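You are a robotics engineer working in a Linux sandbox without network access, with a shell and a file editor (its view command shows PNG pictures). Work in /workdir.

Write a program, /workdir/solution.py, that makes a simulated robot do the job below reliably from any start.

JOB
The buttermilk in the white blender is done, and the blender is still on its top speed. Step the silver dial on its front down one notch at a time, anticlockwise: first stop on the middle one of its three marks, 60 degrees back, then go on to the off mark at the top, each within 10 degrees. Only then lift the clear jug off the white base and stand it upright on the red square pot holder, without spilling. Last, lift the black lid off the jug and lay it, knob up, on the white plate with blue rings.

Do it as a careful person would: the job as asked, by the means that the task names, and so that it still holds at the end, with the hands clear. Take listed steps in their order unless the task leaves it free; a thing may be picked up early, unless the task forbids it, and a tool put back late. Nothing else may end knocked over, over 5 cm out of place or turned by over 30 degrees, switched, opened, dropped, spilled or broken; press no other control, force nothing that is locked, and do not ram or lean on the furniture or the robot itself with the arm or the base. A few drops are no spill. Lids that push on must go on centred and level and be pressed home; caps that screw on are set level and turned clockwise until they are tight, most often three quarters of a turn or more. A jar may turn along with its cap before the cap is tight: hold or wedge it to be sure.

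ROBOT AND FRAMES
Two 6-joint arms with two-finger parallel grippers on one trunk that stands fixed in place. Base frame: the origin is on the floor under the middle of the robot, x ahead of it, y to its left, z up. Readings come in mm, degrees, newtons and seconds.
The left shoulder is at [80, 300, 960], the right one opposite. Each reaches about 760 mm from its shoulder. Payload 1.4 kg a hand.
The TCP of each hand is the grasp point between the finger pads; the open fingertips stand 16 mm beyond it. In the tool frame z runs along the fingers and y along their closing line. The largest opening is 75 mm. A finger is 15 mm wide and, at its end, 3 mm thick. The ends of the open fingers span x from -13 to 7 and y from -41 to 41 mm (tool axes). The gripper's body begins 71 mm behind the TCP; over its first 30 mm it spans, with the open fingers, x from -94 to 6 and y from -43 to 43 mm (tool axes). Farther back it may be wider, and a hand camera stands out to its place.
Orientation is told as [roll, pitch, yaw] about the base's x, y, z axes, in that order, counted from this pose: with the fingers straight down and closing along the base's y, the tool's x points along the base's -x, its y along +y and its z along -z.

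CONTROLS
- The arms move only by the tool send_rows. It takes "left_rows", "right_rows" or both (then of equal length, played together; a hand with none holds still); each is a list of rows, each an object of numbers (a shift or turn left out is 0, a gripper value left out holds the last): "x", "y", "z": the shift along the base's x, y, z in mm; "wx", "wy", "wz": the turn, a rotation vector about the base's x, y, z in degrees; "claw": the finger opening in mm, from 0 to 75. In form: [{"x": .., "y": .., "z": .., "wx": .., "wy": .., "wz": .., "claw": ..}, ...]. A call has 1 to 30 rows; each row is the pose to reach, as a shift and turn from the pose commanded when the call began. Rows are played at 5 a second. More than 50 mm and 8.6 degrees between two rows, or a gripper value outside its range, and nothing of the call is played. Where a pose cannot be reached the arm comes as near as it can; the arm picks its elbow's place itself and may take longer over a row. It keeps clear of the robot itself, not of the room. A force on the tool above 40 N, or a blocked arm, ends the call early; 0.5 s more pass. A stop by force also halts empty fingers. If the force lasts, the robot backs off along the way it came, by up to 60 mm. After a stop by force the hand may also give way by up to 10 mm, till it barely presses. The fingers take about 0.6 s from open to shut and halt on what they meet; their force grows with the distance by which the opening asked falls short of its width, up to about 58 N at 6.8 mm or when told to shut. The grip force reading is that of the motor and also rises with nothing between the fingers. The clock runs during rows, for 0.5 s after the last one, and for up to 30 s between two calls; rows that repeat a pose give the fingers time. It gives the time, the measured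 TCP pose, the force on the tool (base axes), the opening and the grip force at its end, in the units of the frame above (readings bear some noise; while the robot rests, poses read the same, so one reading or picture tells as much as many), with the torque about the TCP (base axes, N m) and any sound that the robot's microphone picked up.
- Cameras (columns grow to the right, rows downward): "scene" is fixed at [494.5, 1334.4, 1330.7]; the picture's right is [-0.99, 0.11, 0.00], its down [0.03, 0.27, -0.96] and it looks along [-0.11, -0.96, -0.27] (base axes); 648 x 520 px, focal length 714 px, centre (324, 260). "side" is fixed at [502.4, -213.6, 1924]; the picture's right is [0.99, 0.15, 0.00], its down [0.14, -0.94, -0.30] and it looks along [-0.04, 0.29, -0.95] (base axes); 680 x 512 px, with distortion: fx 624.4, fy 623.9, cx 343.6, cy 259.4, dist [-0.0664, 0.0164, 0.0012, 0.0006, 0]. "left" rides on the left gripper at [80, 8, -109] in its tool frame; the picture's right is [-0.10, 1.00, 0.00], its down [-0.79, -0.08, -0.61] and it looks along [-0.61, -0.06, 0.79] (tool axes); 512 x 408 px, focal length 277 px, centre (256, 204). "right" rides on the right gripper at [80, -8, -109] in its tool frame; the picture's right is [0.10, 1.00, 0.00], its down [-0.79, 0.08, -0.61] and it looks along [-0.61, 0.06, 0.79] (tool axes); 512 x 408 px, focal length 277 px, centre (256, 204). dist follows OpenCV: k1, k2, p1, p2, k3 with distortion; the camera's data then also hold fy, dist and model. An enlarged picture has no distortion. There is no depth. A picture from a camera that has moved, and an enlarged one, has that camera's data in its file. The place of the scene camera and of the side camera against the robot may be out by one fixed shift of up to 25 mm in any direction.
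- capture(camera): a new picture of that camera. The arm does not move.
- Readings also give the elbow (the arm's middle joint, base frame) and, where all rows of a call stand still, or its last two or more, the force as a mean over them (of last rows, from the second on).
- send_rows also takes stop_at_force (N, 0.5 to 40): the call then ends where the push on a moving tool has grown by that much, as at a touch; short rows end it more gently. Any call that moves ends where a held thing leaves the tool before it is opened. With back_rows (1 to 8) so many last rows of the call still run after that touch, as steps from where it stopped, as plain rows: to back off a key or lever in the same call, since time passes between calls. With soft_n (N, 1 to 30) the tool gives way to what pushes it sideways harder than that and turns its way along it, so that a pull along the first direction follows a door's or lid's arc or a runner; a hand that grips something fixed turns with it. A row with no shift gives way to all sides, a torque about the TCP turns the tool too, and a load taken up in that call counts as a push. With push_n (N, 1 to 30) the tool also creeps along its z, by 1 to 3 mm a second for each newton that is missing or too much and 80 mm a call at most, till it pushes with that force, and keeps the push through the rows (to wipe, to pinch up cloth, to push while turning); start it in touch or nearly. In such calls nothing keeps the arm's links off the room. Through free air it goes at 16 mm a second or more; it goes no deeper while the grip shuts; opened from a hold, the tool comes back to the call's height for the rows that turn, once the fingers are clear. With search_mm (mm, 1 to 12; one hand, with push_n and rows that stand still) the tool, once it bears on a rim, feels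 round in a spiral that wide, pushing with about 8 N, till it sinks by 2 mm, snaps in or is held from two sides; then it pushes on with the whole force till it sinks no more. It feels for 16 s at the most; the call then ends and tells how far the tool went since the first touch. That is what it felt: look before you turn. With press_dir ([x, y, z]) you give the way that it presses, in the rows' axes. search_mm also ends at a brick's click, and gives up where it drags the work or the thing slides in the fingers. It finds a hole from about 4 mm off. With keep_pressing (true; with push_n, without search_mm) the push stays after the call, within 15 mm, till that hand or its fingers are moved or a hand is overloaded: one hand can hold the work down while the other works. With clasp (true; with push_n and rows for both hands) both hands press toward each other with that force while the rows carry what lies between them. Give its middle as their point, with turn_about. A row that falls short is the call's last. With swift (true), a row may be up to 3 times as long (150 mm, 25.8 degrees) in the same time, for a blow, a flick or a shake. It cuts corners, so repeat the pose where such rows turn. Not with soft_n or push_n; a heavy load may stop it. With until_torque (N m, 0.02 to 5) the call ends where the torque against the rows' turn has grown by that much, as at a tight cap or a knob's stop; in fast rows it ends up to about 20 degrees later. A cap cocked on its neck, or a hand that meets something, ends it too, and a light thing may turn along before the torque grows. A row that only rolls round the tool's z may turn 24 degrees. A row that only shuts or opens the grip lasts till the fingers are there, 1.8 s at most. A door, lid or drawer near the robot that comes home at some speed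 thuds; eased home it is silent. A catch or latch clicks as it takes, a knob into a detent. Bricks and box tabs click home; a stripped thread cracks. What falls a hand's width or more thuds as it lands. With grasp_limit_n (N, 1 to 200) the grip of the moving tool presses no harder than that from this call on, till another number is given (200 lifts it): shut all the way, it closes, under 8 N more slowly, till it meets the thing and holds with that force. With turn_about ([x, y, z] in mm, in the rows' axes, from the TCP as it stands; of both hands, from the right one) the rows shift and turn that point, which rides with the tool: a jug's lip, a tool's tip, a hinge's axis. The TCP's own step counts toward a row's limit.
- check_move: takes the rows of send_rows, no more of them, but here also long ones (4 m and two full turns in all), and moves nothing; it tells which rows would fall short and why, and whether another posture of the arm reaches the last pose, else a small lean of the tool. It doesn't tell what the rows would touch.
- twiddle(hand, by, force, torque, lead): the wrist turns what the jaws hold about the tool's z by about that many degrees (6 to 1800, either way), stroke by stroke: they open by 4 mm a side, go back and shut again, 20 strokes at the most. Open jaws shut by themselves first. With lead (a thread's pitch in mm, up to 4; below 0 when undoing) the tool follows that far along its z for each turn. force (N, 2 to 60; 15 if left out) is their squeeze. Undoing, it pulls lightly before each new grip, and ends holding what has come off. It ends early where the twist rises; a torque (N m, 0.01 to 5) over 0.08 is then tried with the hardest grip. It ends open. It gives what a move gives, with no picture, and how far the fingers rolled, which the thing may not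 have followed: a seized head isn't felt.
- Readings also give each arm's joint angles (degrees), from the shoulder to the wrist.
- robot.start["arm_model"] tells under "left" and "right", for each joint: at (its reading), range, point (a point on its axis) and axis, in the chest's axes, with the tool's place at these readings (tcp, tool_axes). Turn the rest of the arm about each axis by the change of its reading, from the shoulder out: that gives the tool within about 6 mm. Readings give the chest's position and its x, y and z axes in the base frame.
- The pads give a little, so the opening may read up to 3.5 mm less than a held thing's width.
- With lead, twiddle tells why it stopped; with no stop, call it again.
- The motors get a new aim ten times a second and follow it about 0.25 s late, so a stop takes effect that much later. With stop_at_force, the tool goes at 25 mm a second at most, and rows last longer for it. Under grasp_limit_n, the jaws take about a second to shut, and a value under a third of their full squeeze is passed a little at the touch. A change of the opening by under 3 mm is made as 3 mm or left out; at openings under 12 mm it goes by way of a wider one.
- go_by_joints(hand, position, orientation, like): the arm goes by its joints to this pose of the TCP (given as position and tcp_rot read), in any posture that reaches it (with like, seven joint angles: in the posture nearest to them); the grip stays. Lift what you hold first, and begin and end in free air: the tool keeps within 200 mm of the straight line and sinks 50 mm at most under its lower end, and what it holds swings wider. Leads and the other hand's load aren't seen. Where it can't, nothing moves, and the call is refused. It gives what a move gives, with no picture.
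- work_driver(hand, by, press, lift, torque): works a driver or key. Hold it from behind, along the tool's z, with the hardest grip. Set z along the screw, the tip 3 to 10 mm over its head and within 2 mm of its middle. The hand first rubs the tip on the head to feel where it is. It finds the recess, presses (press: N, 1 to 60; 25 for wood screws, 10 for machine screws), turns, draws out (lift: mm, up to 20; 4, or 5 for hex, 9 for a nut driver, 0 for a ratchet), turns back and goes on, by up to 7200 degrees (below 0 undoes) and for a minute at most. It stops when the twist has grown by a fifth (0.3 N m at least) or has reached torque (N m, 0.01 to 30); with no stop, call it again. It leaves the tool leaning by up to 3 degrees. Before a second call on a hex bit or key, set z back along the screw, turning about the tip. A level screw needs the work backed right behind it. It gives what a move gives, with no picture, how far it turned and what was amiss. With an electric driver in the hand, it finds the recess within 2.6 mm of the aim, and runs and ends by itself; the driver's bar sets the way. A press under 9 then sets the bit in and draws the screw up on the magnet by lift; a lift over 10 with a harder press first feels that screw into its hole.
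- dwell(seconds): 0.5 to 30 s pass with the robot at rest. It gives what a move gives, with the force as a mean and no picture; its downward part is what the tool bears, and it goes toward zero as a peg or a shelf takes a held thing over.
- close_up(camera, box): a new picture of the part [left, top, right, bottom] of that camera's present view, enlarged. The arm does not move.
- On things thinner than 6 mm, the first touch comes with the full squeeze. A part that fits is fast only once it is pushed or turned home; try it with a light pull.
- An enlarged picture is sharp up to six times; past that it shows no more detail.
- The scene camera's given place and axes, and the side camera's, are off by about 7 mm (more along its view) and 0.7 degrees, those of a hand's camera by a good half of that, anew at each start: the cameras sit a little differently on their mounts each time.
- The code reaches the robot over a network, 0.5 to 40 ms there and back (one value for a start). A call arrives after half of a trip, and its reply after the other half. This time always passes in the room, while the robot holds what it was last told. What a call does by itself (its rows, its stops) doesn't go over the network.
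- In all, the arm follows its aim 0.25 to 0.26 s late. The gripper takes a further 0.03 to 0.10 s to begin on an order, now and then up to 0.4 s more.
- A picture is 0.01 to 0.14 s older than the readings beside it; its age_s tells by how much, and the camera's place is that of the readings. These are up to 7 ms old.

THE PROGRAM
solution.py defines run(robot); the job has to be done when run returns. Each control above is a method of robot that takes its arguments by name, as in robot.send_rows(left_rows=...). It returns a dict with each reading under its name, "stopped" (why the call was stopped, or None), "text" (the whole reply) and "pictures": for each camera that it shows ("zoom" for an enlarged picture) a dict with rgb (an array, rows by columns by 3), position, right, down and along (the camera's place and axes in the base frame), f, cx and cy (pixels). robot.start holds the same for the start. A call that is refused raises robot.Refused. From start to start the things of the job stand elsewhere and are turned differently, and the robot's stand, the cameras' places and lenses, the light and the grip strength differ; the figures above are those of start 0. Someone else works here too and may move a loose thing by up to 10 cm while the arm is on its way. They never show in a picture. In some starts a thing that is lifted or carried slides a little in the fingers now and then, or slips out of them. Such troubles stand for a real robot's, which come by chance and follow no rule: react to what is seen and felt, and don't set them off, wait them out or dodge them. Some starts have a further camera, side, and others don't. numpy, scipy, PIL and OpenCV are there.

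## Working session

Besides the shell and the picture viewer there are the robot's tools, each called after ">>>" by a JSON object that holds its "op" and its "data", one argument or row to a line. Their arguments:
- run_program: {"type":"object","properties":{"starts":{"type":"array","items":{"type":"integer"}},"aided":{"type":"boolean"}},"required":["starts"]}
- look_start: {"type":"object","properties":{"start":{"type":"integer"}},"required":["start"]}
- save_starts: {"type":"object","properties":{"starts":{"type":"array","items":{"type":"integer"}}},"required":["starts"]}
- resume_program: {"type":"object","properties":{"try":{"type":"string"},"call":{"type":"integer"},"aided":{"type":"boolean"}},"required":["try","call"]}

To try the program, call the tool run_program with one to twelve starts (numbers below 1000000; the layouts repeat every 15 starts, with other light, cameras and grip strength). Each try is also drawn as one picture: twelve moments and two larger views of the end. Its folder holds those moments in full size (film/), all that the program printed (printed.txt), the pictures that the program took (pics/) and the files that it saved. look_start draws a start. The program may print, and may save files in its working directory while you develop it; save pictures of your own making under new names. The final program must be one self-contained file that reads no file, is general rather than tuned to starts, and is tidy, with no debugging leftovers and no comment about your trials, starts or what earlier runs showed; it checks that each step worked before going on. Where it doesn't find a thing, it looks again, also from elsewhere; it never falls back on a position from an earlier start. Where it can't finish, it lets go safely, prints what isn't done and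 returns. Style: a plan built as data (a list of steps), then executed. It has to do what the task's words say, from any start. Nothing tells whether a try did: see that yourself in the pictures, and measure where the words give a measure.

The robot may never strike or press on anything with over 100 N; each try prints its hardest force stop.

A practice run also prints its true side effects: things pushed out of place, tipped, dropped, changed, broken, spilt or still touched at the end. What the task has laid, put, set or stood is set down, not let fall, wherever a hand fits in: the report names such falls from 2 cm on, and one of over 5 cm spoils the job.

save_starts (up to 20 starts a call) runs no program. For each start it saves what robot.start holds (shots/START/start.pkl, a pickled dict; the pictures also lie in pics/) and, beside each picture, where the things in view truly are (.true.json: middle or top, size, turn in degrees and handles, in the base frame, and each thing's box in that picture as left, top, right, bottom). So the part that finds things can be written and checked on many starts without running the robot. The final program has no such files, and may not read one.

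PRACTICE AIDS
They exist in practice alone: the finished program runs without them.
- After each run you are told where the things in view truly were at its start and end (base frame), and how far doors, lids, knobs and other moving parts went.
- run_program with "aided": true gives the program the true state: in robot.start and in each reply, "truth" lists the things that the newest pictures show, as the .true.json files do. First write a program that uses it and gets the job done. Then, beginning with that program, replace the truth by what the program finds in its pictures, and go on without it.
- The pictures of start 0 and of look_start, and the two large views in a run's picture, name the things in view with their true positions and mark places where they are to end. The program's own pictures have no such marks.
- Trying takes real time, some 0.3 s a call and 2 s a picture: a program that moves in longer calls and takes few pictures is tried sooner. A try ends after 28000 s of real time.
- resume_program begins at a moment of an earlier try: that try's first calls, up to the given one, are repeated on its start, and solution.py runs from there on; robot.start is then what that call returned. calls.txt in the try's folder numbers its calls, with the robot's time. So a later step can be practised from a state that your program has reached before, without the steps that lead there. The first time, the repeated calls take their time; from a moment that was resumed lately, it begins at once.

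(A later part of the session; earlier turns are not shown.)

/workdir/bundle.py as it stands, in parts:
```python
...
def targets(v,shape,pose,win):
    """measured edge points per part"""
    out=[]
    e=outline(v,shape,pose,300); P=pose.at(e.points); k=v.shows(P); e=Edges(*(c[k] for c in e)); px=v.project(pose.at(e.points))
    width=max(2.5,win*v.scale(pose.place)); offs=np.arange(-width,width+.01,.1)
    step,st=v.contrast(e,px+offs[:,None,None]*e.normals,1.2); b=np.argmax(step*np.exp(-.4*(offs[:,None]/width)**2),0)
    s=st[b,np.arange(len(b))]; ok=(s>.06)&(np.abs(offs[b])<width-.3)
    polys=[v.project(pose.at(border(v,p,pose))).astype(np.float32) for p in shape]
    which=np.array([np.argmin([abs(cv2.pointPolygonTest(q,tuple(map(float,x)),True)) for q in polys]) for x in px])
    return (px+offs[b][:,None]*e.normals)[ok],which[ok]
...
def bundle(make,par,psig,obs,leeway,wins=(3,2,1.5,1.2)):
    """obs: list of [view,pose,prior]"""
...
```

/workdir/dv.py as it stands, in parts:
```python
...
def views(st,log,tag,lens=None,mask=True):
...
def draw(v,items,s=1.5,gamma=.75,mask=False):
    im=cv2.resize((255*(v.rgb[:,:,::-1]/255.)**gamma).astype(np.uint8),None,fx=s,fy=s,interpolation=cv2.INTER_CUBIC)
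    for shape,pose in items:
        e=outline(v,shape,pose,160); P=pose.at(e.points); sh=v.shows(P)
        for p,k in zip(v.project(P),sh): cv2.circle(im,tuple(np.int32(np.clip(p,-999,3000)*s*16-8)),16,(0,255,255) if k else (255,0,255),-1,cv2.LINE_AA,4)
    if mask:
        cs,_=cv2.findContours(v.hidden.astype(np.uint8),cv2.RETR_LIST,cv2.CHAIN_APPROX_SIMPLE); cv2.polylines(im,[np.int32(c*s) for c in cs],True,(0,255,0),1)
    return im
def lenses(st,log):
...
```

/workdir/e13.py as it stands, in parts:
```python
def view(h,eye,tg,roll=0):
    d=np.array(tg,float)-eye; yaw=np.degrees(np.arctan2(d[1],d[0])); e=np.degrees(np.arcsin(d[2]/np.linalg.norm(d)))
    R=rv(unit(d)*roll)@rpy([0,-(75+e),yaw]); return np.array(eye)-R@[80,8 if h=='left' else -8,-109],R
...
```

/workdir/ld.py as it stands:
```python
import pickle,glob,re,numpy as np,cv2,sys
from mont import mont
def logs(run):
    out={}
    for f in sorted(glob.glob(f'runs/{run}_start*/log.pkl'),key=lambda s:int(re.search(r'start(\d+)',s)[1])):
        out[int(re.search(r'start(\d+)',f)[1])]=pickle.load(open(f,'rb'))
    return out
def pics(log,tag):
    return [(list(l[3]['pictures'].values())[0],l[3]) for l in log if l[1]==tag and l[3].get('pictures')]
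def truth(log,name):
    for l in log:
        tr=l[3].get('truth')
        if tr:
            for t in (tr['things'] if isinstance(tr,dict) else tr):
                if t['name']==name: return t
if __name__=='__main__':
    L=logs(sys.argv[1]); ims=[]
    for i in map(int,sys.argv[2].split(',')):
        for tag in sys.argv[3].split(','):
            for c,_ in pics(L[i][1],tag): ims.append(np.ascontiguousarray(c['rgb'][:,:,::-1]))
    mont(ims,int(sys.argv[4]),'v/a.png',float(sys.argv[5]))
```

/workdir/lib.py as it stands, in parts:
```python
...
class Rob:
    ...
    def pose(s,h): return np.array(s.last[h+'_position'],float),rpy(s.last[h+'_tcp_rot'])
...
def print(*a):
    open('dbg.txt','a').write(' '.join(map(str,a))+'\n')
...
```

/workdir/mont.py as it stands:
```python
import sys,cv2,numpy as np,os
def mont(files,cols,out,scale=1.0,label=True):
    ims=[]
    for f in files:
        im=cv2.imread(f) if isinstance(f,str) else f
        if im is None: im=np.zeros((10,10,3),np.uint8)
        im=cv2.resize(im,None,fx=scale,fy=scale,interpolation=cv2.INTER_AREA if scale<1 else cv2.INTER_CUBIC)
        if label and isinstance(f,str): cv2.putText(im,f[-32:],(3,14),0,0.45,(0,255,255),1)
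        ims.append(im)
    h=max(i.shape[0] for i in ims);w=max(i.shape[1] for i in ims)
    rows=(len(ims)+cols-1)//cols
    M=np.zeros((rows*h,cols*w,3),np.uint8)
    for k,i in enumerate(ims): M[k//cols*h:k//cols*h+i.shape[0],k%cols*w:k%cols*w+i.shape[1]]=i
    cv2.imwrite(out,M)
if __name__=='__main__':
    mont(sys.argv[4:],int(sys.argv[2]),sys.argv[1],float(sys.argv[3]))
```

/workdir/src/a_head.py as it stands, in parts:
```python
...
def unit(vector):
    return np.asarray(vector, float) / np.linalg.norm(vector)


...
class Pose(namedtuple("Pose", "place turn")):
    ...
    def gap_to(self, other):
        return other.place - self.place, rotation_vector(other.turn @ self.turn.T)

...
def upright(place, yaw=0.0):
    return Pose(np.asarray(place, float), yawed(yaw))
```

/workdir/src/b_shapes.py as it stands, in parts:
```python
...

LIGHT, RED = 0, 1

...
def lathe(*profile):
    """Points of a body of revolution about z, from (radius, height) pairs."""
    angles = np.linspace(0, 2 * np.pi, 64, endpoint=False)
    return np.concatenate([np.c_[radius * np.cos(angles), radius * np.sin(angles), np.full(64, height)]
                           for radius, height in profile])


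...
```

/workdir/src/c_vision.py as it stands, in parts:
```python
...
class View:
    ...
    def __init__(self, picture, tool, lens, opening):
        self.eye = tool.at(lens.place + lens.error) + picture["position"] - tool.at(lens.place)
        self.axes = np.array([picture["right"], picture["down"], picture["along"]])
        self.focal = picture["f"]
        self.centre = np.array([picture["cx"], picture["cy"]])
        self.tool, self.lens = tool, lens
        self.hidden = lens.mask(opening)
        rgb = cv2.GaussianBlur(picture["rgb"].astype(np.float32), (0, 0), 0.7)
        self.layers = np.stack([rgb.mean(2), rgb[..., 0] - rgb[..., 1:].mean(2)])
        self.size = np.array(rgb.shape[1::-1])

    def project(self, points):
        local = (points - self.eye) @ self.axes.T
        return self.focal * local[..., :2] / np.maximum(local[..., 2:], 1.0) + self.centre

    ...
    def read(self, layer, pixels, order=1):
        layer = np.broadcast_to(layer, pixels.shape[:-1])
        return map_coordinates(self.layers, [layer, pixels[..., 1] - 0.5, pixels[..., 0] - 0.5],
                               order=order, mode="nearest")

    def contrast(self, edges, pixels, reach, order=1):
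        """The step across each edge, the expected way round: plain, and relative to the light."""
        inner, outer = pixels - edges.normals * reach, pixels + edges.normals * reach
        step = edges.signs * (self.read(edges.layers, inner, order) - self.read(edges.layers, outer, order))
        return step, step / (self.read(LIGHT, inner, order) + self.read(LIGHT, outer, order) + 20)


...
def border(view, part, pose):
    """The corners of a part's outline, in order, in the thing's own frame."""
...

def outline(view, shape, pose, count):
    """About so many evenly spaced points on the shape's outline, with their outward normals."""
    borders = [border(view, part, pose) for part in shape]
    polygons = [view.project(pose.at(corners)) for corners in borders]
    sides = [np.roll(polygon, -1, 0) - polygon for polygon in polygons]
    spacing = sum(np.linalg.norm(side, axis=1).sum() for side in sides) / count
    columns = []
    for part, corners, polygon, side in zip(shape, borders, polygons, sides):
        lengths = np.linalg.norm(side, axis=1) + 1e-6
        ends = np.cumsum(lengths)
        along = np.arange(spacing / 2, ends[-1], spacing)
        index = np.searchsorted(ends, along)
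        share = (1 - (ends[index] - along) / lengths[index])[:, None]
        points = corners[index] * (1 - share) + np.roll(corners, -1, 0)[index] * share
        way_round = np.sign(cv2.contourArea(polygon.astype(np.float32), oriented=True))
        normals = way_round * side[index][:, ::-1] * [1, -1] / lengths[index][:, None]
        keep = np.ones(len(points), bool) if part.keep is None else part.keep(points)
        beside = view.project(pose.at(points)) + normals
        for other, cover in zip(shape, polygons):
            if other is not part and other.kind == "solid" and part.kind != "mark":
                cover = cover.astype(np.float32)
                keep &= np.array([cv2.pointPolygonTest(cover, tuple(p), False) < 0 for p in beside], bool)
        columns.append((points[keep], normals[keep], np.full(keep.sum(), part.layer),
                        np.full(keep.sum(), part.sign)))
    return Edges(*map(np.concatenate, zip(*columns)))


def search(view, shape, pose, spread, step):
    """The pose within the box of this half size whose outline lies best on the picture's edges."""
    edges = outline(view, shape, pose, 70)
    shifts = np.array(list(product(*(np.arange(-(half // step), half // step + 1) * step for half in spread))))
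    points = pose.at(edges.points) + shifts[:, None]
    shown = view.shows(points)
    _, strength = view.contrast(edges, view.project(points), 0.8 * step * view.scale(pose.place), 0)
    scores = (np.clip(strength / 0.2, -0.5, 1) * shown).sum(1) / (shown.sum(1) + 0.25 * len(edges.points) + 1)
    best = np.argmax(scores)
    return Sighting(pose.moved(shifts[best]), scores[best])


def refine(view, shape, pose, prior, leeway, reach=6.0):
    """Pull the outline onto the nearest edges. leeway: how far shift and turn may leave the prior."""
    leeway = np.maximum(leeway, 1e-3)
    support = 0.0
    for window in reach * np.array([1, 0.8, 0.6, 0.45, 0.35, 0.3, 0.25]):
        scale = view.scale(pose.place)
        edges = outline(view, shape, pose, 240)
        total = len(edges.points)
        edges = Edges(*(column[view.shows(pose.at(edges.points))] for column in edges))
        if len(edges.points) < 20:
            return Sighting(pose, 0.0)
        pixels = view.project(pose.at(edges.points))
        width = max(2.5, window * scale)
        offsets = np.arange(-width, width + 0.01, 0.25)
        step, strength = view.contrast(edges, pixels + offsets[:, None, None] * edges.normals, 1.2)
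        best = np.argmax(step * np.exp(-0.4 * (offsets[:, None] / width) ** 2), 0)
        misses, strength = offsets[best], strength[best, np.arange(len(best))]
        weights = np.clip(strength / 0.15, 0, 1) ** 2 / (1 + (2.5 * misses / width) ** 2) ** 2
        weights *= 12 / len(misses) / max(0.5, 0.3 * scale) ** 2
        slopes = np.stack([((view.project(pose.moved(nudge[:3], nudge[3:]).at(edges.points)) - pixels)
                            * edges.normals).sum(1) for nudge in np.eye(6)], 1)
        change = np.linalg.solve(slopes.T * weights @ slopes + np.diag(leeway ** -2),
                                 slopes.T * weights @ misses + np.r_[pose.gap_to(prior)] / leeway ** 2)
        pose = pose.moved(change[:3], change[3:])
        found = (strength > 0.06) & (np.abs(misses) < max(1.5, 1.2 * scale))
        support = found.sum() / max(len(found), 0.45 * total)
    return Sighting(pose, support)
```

View /workdir/v/a.png

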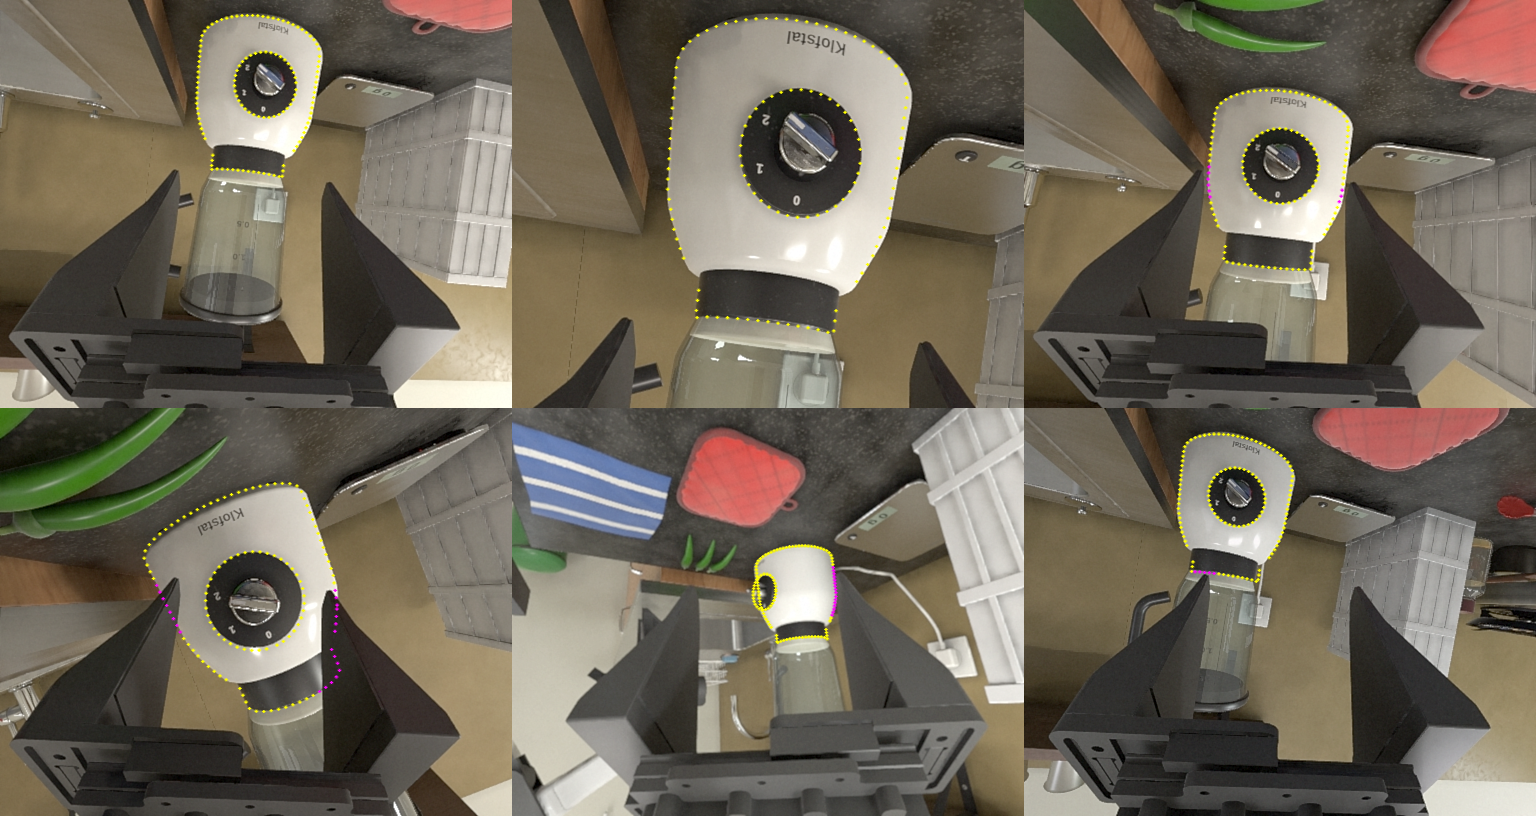

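```bash
cd /workdir; python3 - <<'E'
from ld import *
L=logs('014'); log=L[3][1]
for n in ('mixer grinder','spice rack','kitchen scale','mixer grinder speed dial','blender lid','blender jug'):
    print(truth(log,n))
import json
d=json.load(open('shots/10/pics/000_side.true.json')); print([k for k in d]); print({k:v for k,v in d.items() if k!='things'})
E
python3 - <<'E'
import cv2,numpy as np
from mont import mont
a=cv2.imread('/workdir/runs/012_start10/film/11_64s.png'); print(a.shape)
b=cv2.imread('/workdir/shots/10/pics/000_scene.png')
mont([cv2.resize(b[160:520,280:520],None,fx=2.6,fy=2.6,interpolation=cv2.INTER_CUBIC),cv2.resize(cv2.imread('/workdir/shots/10/pics/000_side.png')[310:460,360:520],None,fx=5,fy=5,interpolation=cv2.INTER_CUBIC)],2,'/workdir/v/a.png')
E
```

```text
{'name': 'mixer grinder', 'centre': [670.0, -110.0, 875.0], 'size': [170.0, 170.0, 150.0], 'yaw': -90.0, 'tilt': 0, 'foot_top_z': [800.0, 950.0]}
{'name': 'spice rack', 'centre': [778.0, 257.0, 951.0], 'size': [111.0, 296.0, 303.0], 'yaw': -90.0, 'tilt': 0, 'foot_top_z': [800.0, 1103.0]}
{'name': 'kitchen scale', 'centre': [780.0, 95.0, 809.0], 'size': [170.0, 220.0, 18.0], 'yaw': -90.0, 'tilt': 0, 'foot_top_z': [800.0, 818.0]}
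{'name': 'mixer grinder speed dial', 'centre': [577.0, -110.0, 885.0], 'handles': [[578.0, -110.0, 885.0]], 'moves': 'turns', 'axis': [1.0, 0.0, -0.06], 'pivot': [589.0, -110.0, 884.0], 'now': 120.0, 'shut_open': [0.0, 120.0]}
{'name': 'blender lid', 'centre': [670.0, -110.0, 1162.0], 'size': [148.0, 144.0, 39.0], 'yaw': -90.0, 'tilt': 0, 'foot_top_z': [1143.0, 1182.0], 'handles': [[670.0, -110.0, 1176.0]]}
{'name': 'blender jug', 'centre': [670.0, -135.0, 1053.0], 'size': [190.0, 136.0, 205.0], 'yaw': -90.0, 'tilt': 0, 'foot_top_z': [950.0, 1155.0], 'handles': [[670.0, -218.0, 1077.0]]}
['time_s', 'things']
{'time_s': 0.0}
(400, 640, 3)
```

View /workdir/v/a.png

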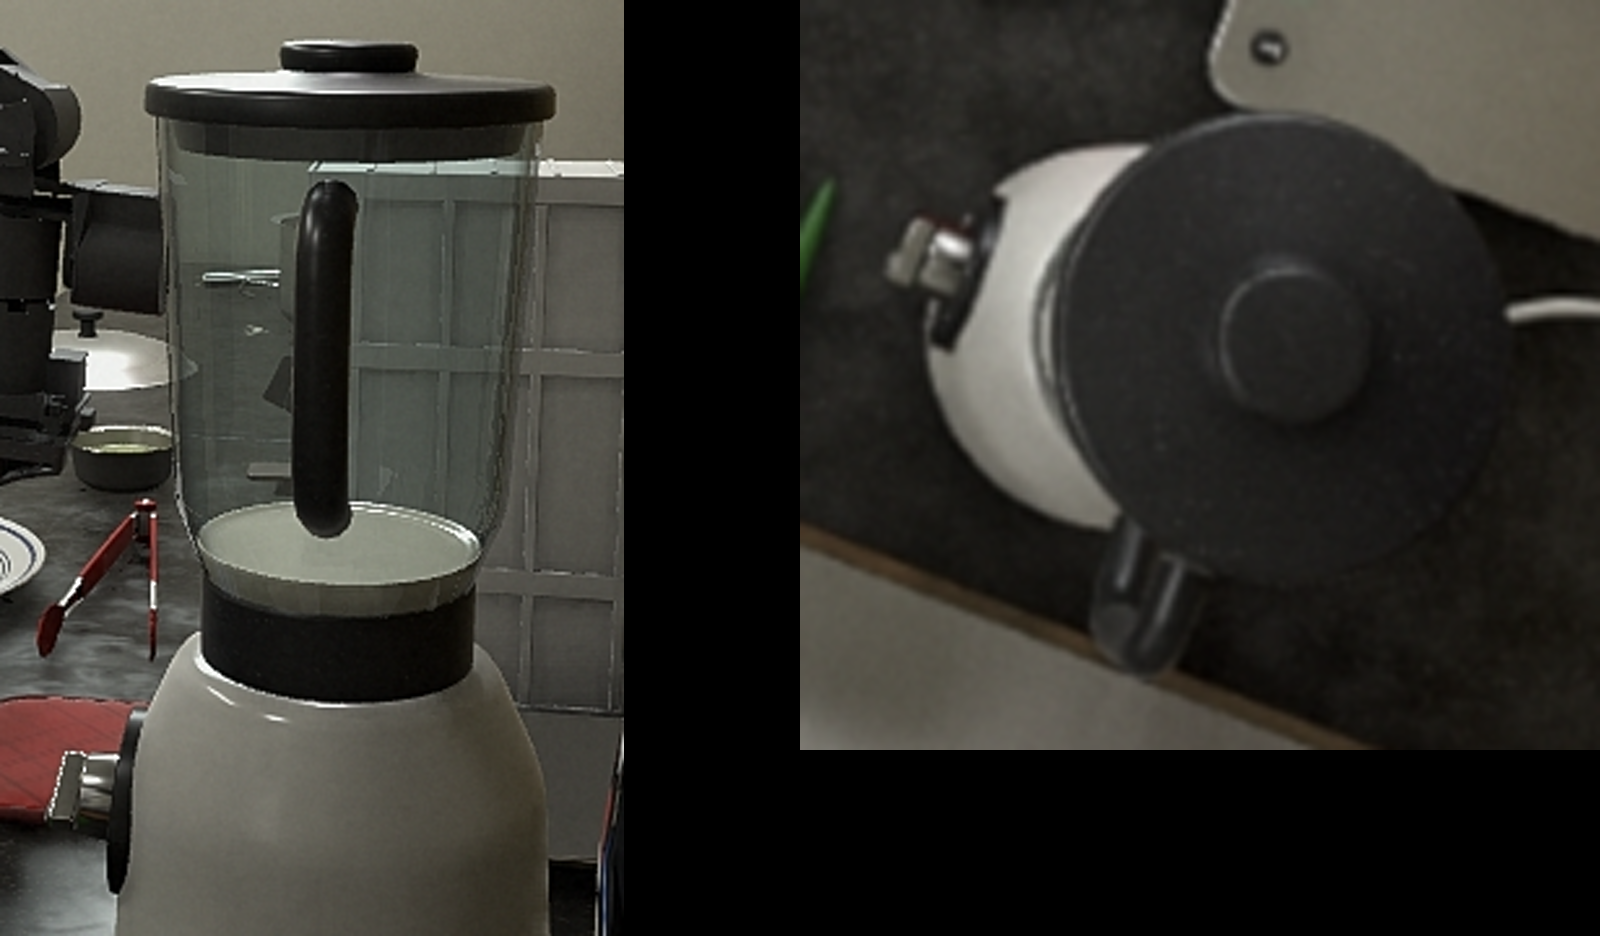

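```bash
cd /workdir; cat > m10.py <<'E'
from bundle import *
L=logs('014'); obs=[]
AX=unit([1,0,-.06]); DF=np.array([np.cross([0,1,0],-AX),[0,1,0],-AX]).T
names='rd dx z0 r1 r2 r3 r4 r5 rc zc hy hz0 hz1 hr ay0 az0 ay1 az1 lz'.split()
def make(p):
    rd,dx,z0,r1,r2,r3,r4,r5,rc,zc,hy,hz0,hz1,hr,ay0,az0,ay1,az1,lz=p
    base=lathe((85,z0),(r1,40),(r2,90),(r3,115),(r4,135),(r5,149))
    disc=lathe((rd,0),(rd,-5))@DF.T+[dx,0,84.4]
    return [Part(base,1,keep=lambda q:(q[:,2]<143)),Part(disc,-1,kind='mark'),Part(np.array([[rc,0,150],[rc,0,zc]]),-1,kind='band',keep=lambda q:q[:,2]>158),
      Part(rod([0,-hy,hz0],[0,-hy,hz1],hr),-1),Part(rod([0,-hy,hz0],[0,-ay0,az0],hr),-1,keep=lambda q:q[:,1]<-ay0-2),Part(rod([0,-hy,hz1],[0,-ay1,az1],hr),-1,keep=lambda q:q[:,1]<-ay1-2),
      Part(lathe((72,lz),(72,365),(69,368)),-1,keep=lambda q:q[:,2]>0)]
p0=[36,-84,4,84,81,75,66,58,52,181,108,235,320,9,72,222,76,332,356]
for i,(st,log) in L.items():
    ln=lenses(st,log); B=upright(np.array(truth(log,'blender lid')['centre'])*[1,1,0]+[0,0,800])
    for t in ('survey','dialview','dialpre','padsurvey','handleview','handlepre'):
        v=views(st,log,t,ln)[0]; v.name=(i,t)
        a=search(v,make(p0),B,(40,40,50),5); b=refine(v,make(p0),a.pose,B,[20,20,20,3,3,3]); obs.append([v,b.pose,B])
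np.set_printoptions(suppress=True,linewidth=200)
p=bundle(make,p0,[2,3,3,5,5,5,5,5,3,3,2,9,9,2,.01,9,.01,9,1],obs,np.array([15,15,15,3,3,3.]),wins=(4,3,2,1.5))
print(dict(zip(names,np.round(p,1).tolist())))
E=np.array([np.r_[o[2].gap_to(o[1])] for o in obs]).reshape(10,6,6)
print(np.round(E.mean(0),1)); print(np.round(E.std(0),1))
mont([draw(o[0],[(make(p),o[1])],1.5) for o in [obs[k] for k in (0,4,5,29)]],2,'v/a.png')
E
time python3 m10.py
```

```text
4 [ 35.9  -81.93   9.4   84.65  82.1   76.9   67.52  61.15  51.45 182.54 108.63 237.34 320.8    8.41  72.   223.79  76.   332.57 355.42] +- [0.05 0.26 0.16 0.09 0.09 0.1  0.11 0.33 0.07 0.11 0.11 0.27 0.3  0.05 0.01 0.26 0.01 0.34 0.2 ] med mm 0.56
3 [ 35.87 -80.74  11.99  84.45  81.97  77.35  66.    61.49  51.24 183.16 108.64 238.65 321.04   8.36  72.   224.02  76.   332.19 355.28] +- [0.04 0.22 0.1  0.08 0.09 0.09 5.   0.13 0.07 0.1  0.12 0.28 0.3  0.05 0.01 0.31 0.01 0.32 0.19] med mm 0.4
2 [ 35.81 -80.87  12.33  84.39  81.86  77.41  66.    61.32  51.14 183.16 108.63 239.12 321.12   8.41  72.   223.05  76.   332.06 354.97] +- [0.05 0.23 0.09 0.09 0.09 0.1  5.   0.14 0.07 0.1  0.12 0.29 0.31 0.05 0.01 0.35 0.01 0.34 0.21] med mm 0.33
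1.5 [ 35.75 -81.1   12.39  84.35  81.79  77.4   66.    61.18  51.07 183.08 108.68 239.02 321.11   8.44  72.   222.52  76.   331.94 354.61] +- [0.05 0.25 0.1  0.09 0.1  0.11 5.   0.14 0.08 0.11 0.13 0.29 0.34 0.05 0.01 0.34 0.01 0.37 0.22] med mm 0.32
{'rd': 35.7, 'dx': -81.1, 'z0': 12.4, 'r1': 84.4, 'r2': 81.8, 'r3': 77.4, 'r4': 66.0, 'r5': 61.2, 'rc': 51.1, 'zc': 183.1, 'hy': 108.7, 'hz0': 239.0, 'hz1': 321.1, 'hr': 8.4, 'ay0': 72.0, 'az0': 222.5, 'ay1': 76.0, 'az1': 331.9, 'lz': 354.6}
[[  2.7   3.6  -2.3   0.3   1.4   0.2]
 [  3.3   0.9  -0.8   0.7   0.5  -0.1]
 [  2.6   1.1   0.8   0.6   0.2  -0. ]
 [ -2.8  -5.3  -5.4  -0.4   0.7  -1. ]
 [  7.4   2.    0.6   0.4   0.2  -0. ]
 [-28.7 -29.5 -27.5   0.3   0.1  -0.2]]
[[ 3.4 11.2 18.5  2.6  1.6  1.4]
 [ 2.   7.2 13.7  2.9  1.9  2. ]
 [ 2.   5.  15.3  3.1  1.6  1.6]
 [11.   9.7 14.2  1.2  1.7  1. ]
 [ 5.4 11.1 21.6  2.6  1.7  2.2]
 [21.6 23.1 34.9  0.7  0.2  0.8]]
real	0m39.808s
user	0m38.829s
sys	0m1.120s
```

View /workdir/v/a.png

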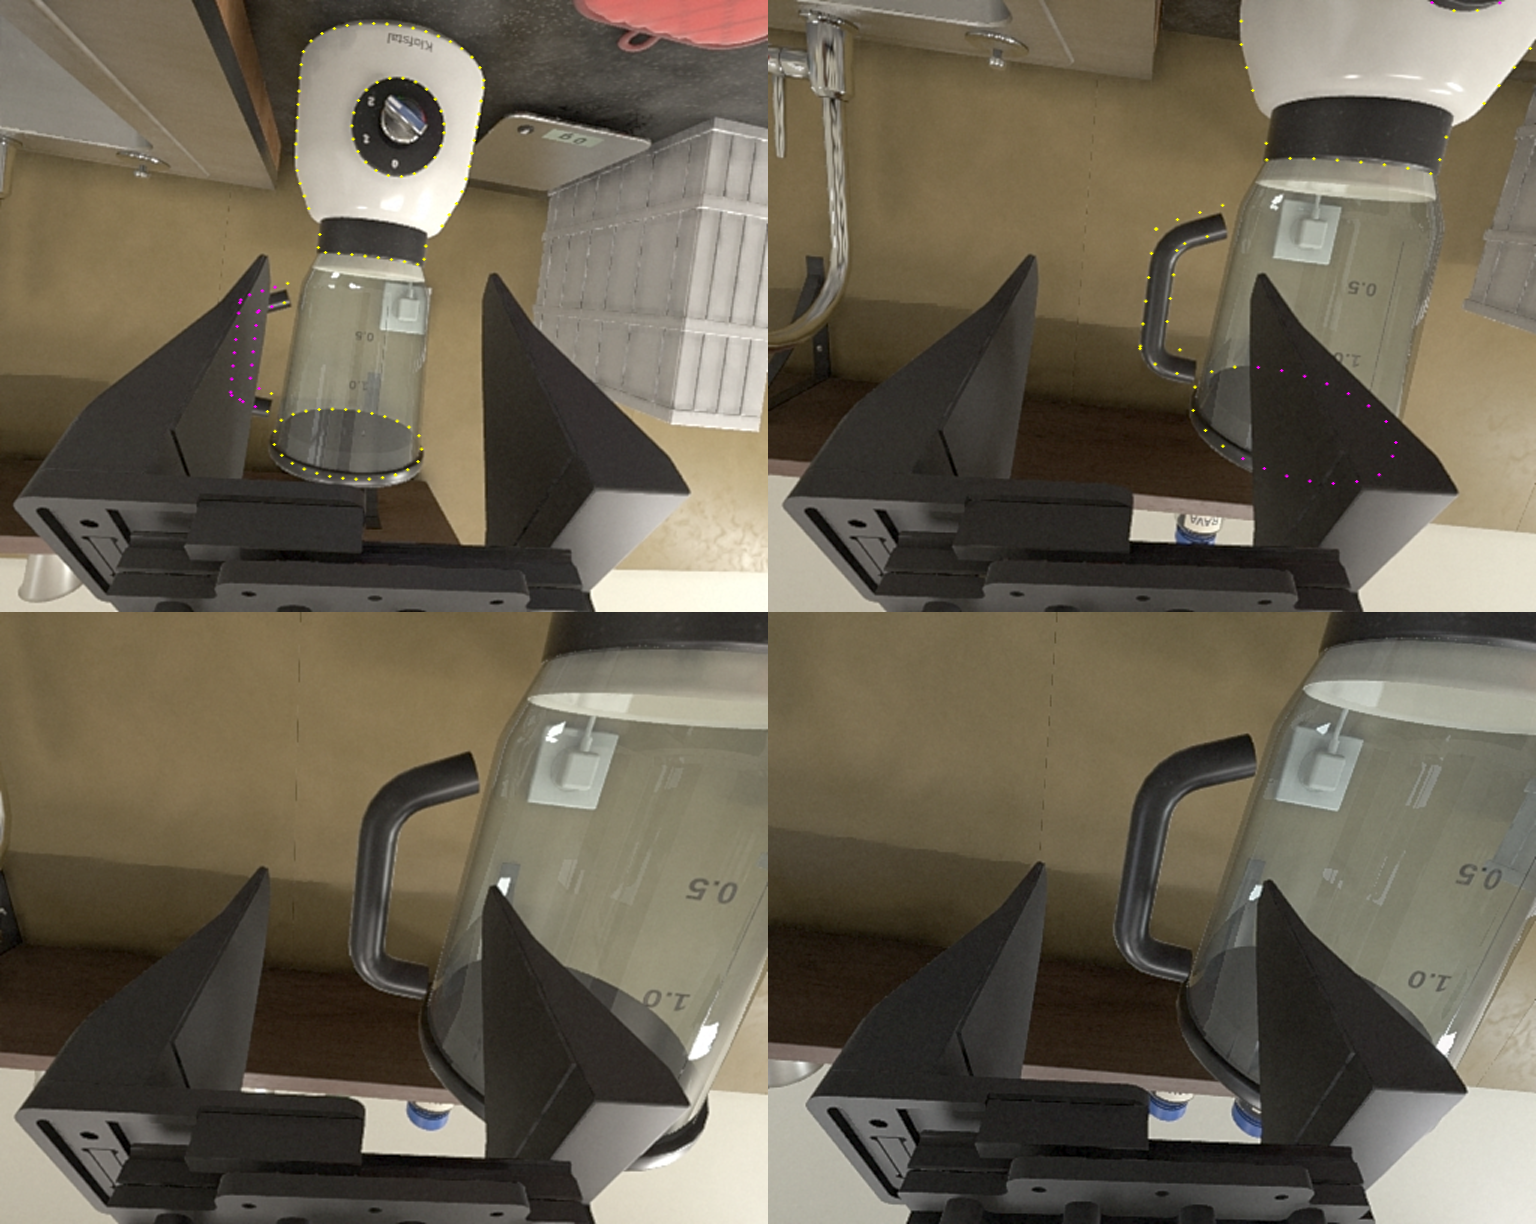

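```bash
cd /workdir; python3 - <<'E'
s=open('src/c_vision.py').read()
a=s.index('def outline('); b=s.index('        keep = np.ones')
s=s[:a]+'''def outline(view, shape, pose, spacing):
    """Evenly spaced points on the shape's outline, with their outward normals in the picture."""
    borders = [border(view, part, pose) for part in shape]
    polygons = [view.project(pose.at(corners)).astype(np.float32) for corners in borders]
    columns = []
    for part, corners, polygon in zip(shape, borders, polygons):
        sides = np.roll(corners, -1, 0) - corners
        lengths = np.linalg.norm(sides, axis=1) + 1e-6
        ends = np.cumsum(lengths)
        along = np.arange(spacing / 2, ends[-1], spacing)
        index = np.searchsorted(ends, along)
        points = corners[index] + sides[index] * (1 - (ends[index] - along) / lengths[index])[:, None]
        normals = (np.roll(polygon, -1, 0) - polygon)[index][:, ::-1] * [1, -1]
        normals /= np.linalg.norm(normals, axis=1, keepdims=True) + 1e-9
        normals *= np.sign(cv2.contourArea(polygon, oriented=True))
'''+s[b:]
s=s.replace("                cover = cover.astype(np.float32)\n","")
s=s.replace("edges = outline(view, shape, pose, 70)","edges = outline(view, shape, pose, 1.8 * step)").replace("outline(view, shape, pose, 240)","outline(view, shape, pose, reach / 2)")
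open('src/c_vision.py','w').write(s)
E
sed -i 's/outline(v,shape,pose,160)/outline(v,shape,pose,4)/' dv.py; sed -i 's/outline(v,shape,pose,300)/outline(v,shape,pose,3)/' bundle.py
cat > m11.py <<'E'
from bundle import *
L=logs('014'); obs=[]
names='hy hz0 hz1 hr cy0 cz0 cy1 cz1 az0 az1'.split()
def make(p):
    hy,hz0,hz1,hr,cy0,cz0,cy1,cz1,az0,az1=p
    pts=[(0,-74,az0),(0,-cy0,cz0),(0,-hy,hz0),(0,-hy,hz1),(0,-cy1,cz1),(0,-78,az1)]
    return [Part(rod(a,b,hr),-1,keep=lambda q:q[:,1]<-77) for a,b in zip(pts,pts[1:])]+[Part(np.array([[51,0,150],[51,0,183]]),-1,kind='band',keep=lambda q:q[:,2]>158)]
p0=[108,245,315,8.5,99,232,99,326,226,330]
for i,(st,log) in L.items():
    ln=lenses(st,log); B=upright(np.array(truth(log,'blender lid')['centre'])*[1,1,0]+[0,0,800])
    for t in ('handleview','handlepre'):
        v=views(st,log,t,ln)[0]; v.name=(i,t)
        a=search(v,make(p0),B,(40,40,50),5); b=refine(v,make(p0),a.pose,B,[20,20,20,3,3,3]); obs.append([v,b.pose,B]); print(i,t,round(a.support,2),round(b.support,2),end=' | ')
np.set_printoptions(suppress=True,linewidth=200)
p=bundle(make,p0,[.3,4,4,2,.5,4,.5,4,9,9],obs,np.array([15,15,15,3,3,3.]),wins=(4,3,2,1.5))
print(dict(zip(names,np.round(p,1).tolist())))
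E=np.array([np.r_[o[1].at([0,-108,277])-o[2].at([0,-108,277]),o[2].gap_to(o[1])[1]] for o in obs]).reshape(10,2,6)
print(np.round(E.mean(0),1)); print(np.round(E.std(0),1)); print(np.round(E[:,1]-E[:,0],1))
mont([draw(o[0],[(make(p),o[1])],2)[:600,300:] for o in [obs[k] for k in (0,1,8,9)]],2,'v/a.png')
E
time python3 m11.py
```

```text
0 handleview 0.63 0.72 | 0 handlepre 0.55 0.74 | 1 handleview 0.6 0.52 | 1 handlepre 0.54 0.69 | 2 handleview 0.7 0.72 | 2 handlepre 0.47 0.89 | 3 handleview 0.64 0.69 | 3 handlepre 0.56 0.93 | 4 handleview 0.7 0.69 | 4 handlepre 0.57 0.59 | 5 handleview 0.63 0.75 | 5 handlepre 0.54 0.91 | 7 handleview 0.71 0.68 | 7 handlepre 0.52 0.88 | 8 handleview 0.67 0.72 | 8 handlepre 0.49 0.93 | 12 handleview 0.65 0.74 | 12 handlepre 0.53 0.84 | 14 handleview 0.62 0.75 | 14 handlepre 0.56 0.92 | 4 [108.36 244.21 312.98   8.41  99.07 231.41  98.41 322.52 222.19 326.56] +- [0.16 0.25 0.5  0.05 0.24 0.21 0.24 0.5  0.24 0.47] med mm 0.37
3 [108.45 244.08 312.34   8.49  99.27 231.23  98.39 321.6  220.83 325.6 ] +- [0.16 0.28 0.48 0.05 0.27 0.23 0.25 0.48 0.22 0.44] med mm 0.29
2 [108.44 244.11 312.2    8.54  99.26 231.29  98.47 321.46 220.54 325.43] +- [0.16 0.27 0.48 0.05 0.27 0.24 0.25 0.47 0.23 0.45] med mm 0.23
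1.5 [108.4  244.29 312.29   8.56  99.13 231.41  98.5  321.62 220.45 325.57] +- [0.17 0.29 0.5  0.05 0.29 0.25 0.26 0.5  0.24 0.47] med mm 0.21
{'hy': 108.4, 'hz0': 244.3, 'hz1': 312.3, 'hr': 8.6, 'cy0': 99.1, 'cz0': 231.4, 'cy1': 98.5, 'cz1': 321.6, 'az0': 220.5, 'az1': 325.6}
[[ 2.7 -0.9  0.8  0.4 -2.   0.4]
 [12.1 -0.6  7.8 -0.5  2.   0.6]]
[[ 3.9  3.2 16.6  2.6  2.9  2.6]
 [ 9.4  1.3 14.5  2.2  2.2  0.7]]
[[-1.8 -0.9  0.7 -4.3  3.1  1.2]
 [-4.5  7.3  1.1 -4.3  5.   1. ]
 [10.2 -1.7  9.8 -1.   3.6  1. ]
 [10.5 -1.2  6.3  0.1  8.8 -6.8]
 [15.7  5.7  7.7 -1.8  7.6 -0.1]
 [11.5 -0.1  9.5 -0.   2.5  1.6]
 [11.1  1.9  7.4  0.9  3.9 -1.8]
 [12.7  0.2  9.9 -0.   2.6  2.2]
 [16.2 -4.   8.4  1.2  0.9  2.5]
 [12.  -3.6  9.2  0.   2.3  1.3]]
real	0m13.610s
user	0m13.286s
sys	0m0.472s
```

View /workdir/v/a.png

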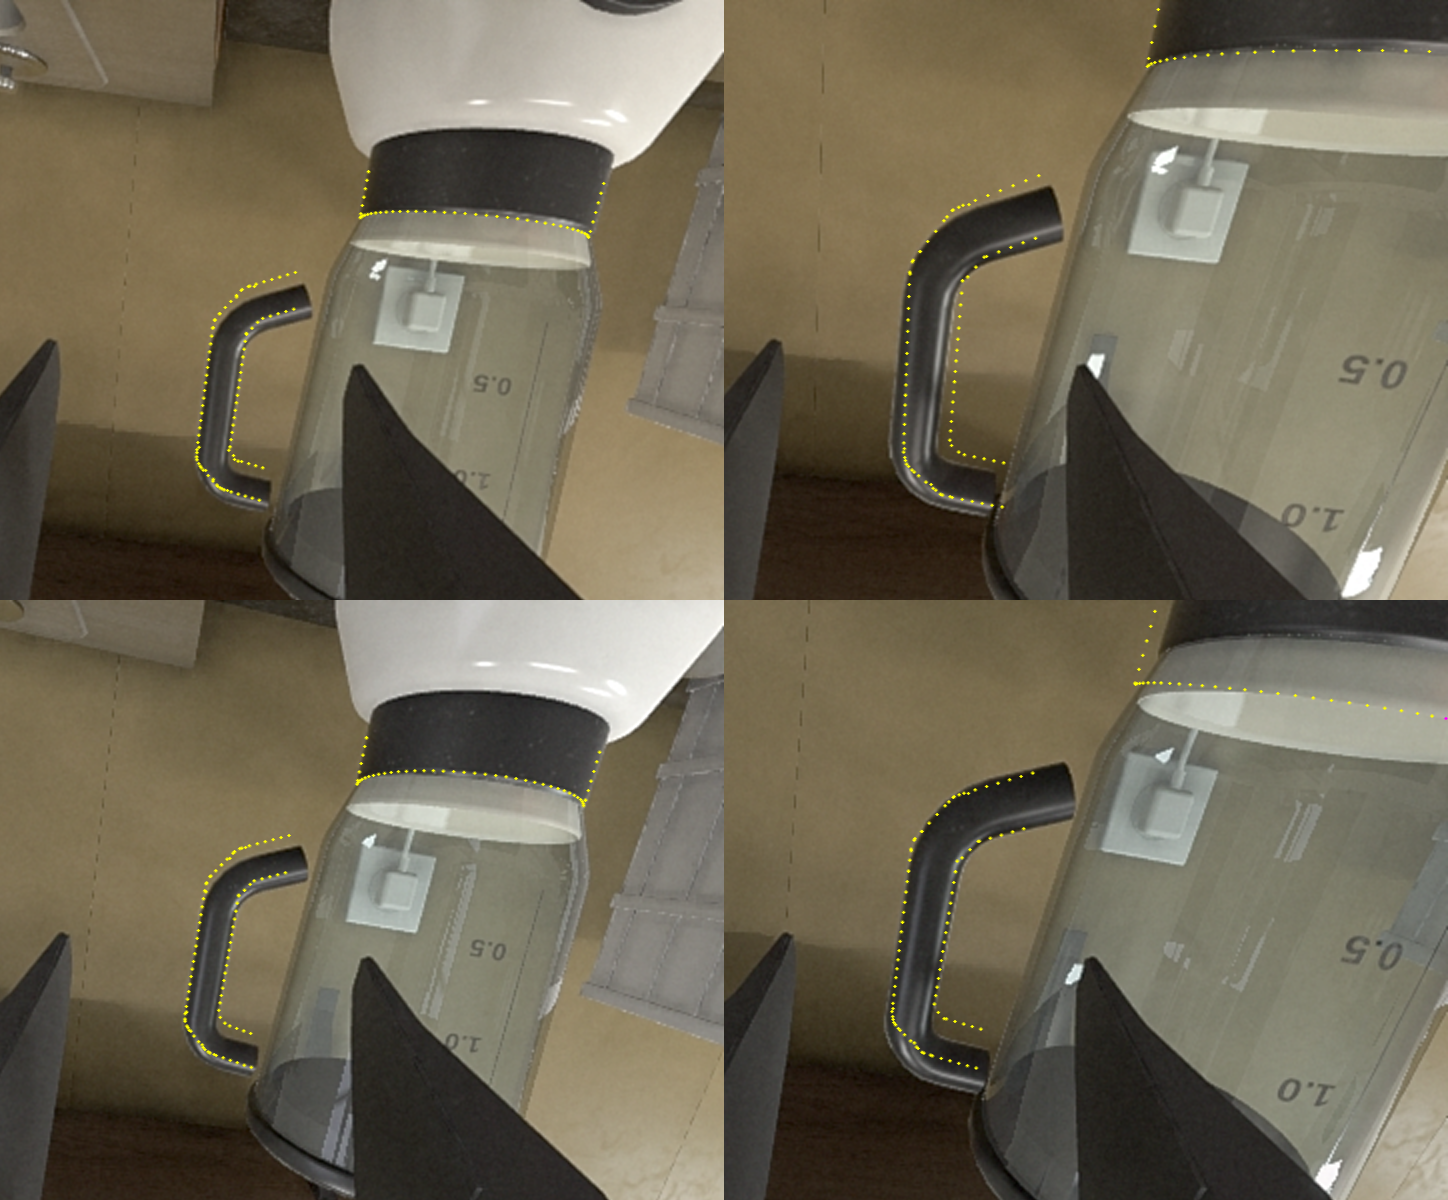

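```bash
cd /workdir; python3 - <<'E'
s=open('src/c_vision.py').read()
s=s.replace("""        self.layers = np.stack([rgb.mean(2), rgb[..., 0] - rgb[..., 1:].mean(2)])
""","""        most, least = rgb.max(2), rgb.min(2)
        self.layers = np.stack([most + 1.5 * (most - least), least, rgb[..., 0] - rgb[..., 1:].mean(2)])
""")
s=s.replace("""        step = edges.signs * (self.read(edges.layers, inner, order) - self.read(edges.layers, outer, order))
        return step, step / (self.read(LIGHT, inner, order) + self.read(LIGHT, outer, order) + 20)
""","""        inside, outside = self.read(edges.layers, inner, order), self.read(edges.layers, outer, order)
        step = edges.signs * (inside - outside)
        return step, step / (np.abs(inside) + np.abs(outside) + 30)
""")
open('src/c_vision.py','w').write(s)
s=open('src/b_shapes.py').read()
s=s.replace("LIGHT, RED = 0, 1","LIGHT, WHITE, RED = 0, 1, 2")
open('src/b_shapes.py','w').write(s)
E
sed -i 's/^p0=.*/p0=[108,250,320,9,99,236,99,331,229,335]/' m11.py; time python3 m11.py
```

```text
0 handleview 0.75 0.67 | 0 handlepre 0.59 0.75 | 1 handleview 0.68 0.61 | 1 handlepre 0.62 0.78 | 2 handleview 0.73 0.91 | 2 handlepre 0.64 0.94 | 3 handleview 0.75 0.9 | 3 handlepre 0.68 0.94 | 4 handleview 0.69 0.88 | 4 handlepre 0.66 0.76 | 5 handleview 0.74 0.89 | 5 handlepre 0.67 0.94 | 7 handleview 0.74 0.89 | 7 handlepre 0.62 0.77 | 8 handleview 0.75 0.91 | 8 handlepre 0.65 0.94 | 12 handleview 0.77 0.91 | 12 handlepre 0.67 0.9 | 14 handleview 0.75 0.66 | 14 handlepre 0.68 0.94 | 4 [107.82 251.76 318.82   8.68  98.82 238.56  98.22 329.06 227.55 333.  ] +- [0.16 0.25 0.54 0.04 0.2  0.2  0.25 0.54 0.19 0.5 ] med mm 0.26
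3 [107.93 252.23 318.12   8.63  99.   238.8   98.41 328.55 227.55 332.34] +- [0.16 0.26 0.51 0.04 0.2  0.19 0.27 0.52 0.18 0.49] med mm 0.19
2 [107.96 252.39 317.91   8.63  99.06 238.82  98.74 328.29 227.5  332.11] +- [0.16 0.27 0.53 0.04 0.21 0.2  0.26 0.52 0.19 0.49] med mm 0.15
1.5 [107.97 252.52 317.92   8.64  99.03 238.76  98.75 328.22 227.48 332.04] +- [0.17 0.28 0.56 0.04 0.22 0.2  0.26 0.54 0.19 0.51] med mm 0.14
{'hy': 108.0, 'hz0': 252.5, 'hz1': 317.9, 'hr': 8.6, 'cy0': 99.0, 'cz0': 238.8, 'cy1': 98.8, 'cz1': 328.2, 'az0': 227.5, 'az1': 332.0}
[[ 4.3 -1.3  0.3  0.4  0.  -0.1]
 [10.  -1.7  0.2  0.4  2.5  0.6]]
[[ 5.4  3.2 17.2  2.5  1.9  1.9]
 [ 7.3  0.7 14.   2.8  1.9  0.4]]
[[ 5.3 -3.9 -2.7 -1.2  3.1  0.9]
 [-9.7  3.6 -7.7  3.3  0.5 -0.9]
 [ 9.7 -1.6  2.2 -0.6  3.5  1.4]
 [ 9.7 -1.3  3.8 -0.   1.7  0.7]
 [ 5.6  6.  -2.7 -0.1  1.9  3.1]
 [10.6 -0.5  2.5  0.1  2.3  1.8]
 [ 6.7  2.1 -1.2 -0.4  4.4  1.9]
 [12.1  0.1  2.5  0.1  1.7  1.8]
 [ 7.4 -4.3  0.1 -0.3  3.5  0.5]
 [-0.5 -4.8  2.9 -0.1  2.4 -4.1]]
real	0m12.224s
user	0m11.983s
sys	0m0.391s
```

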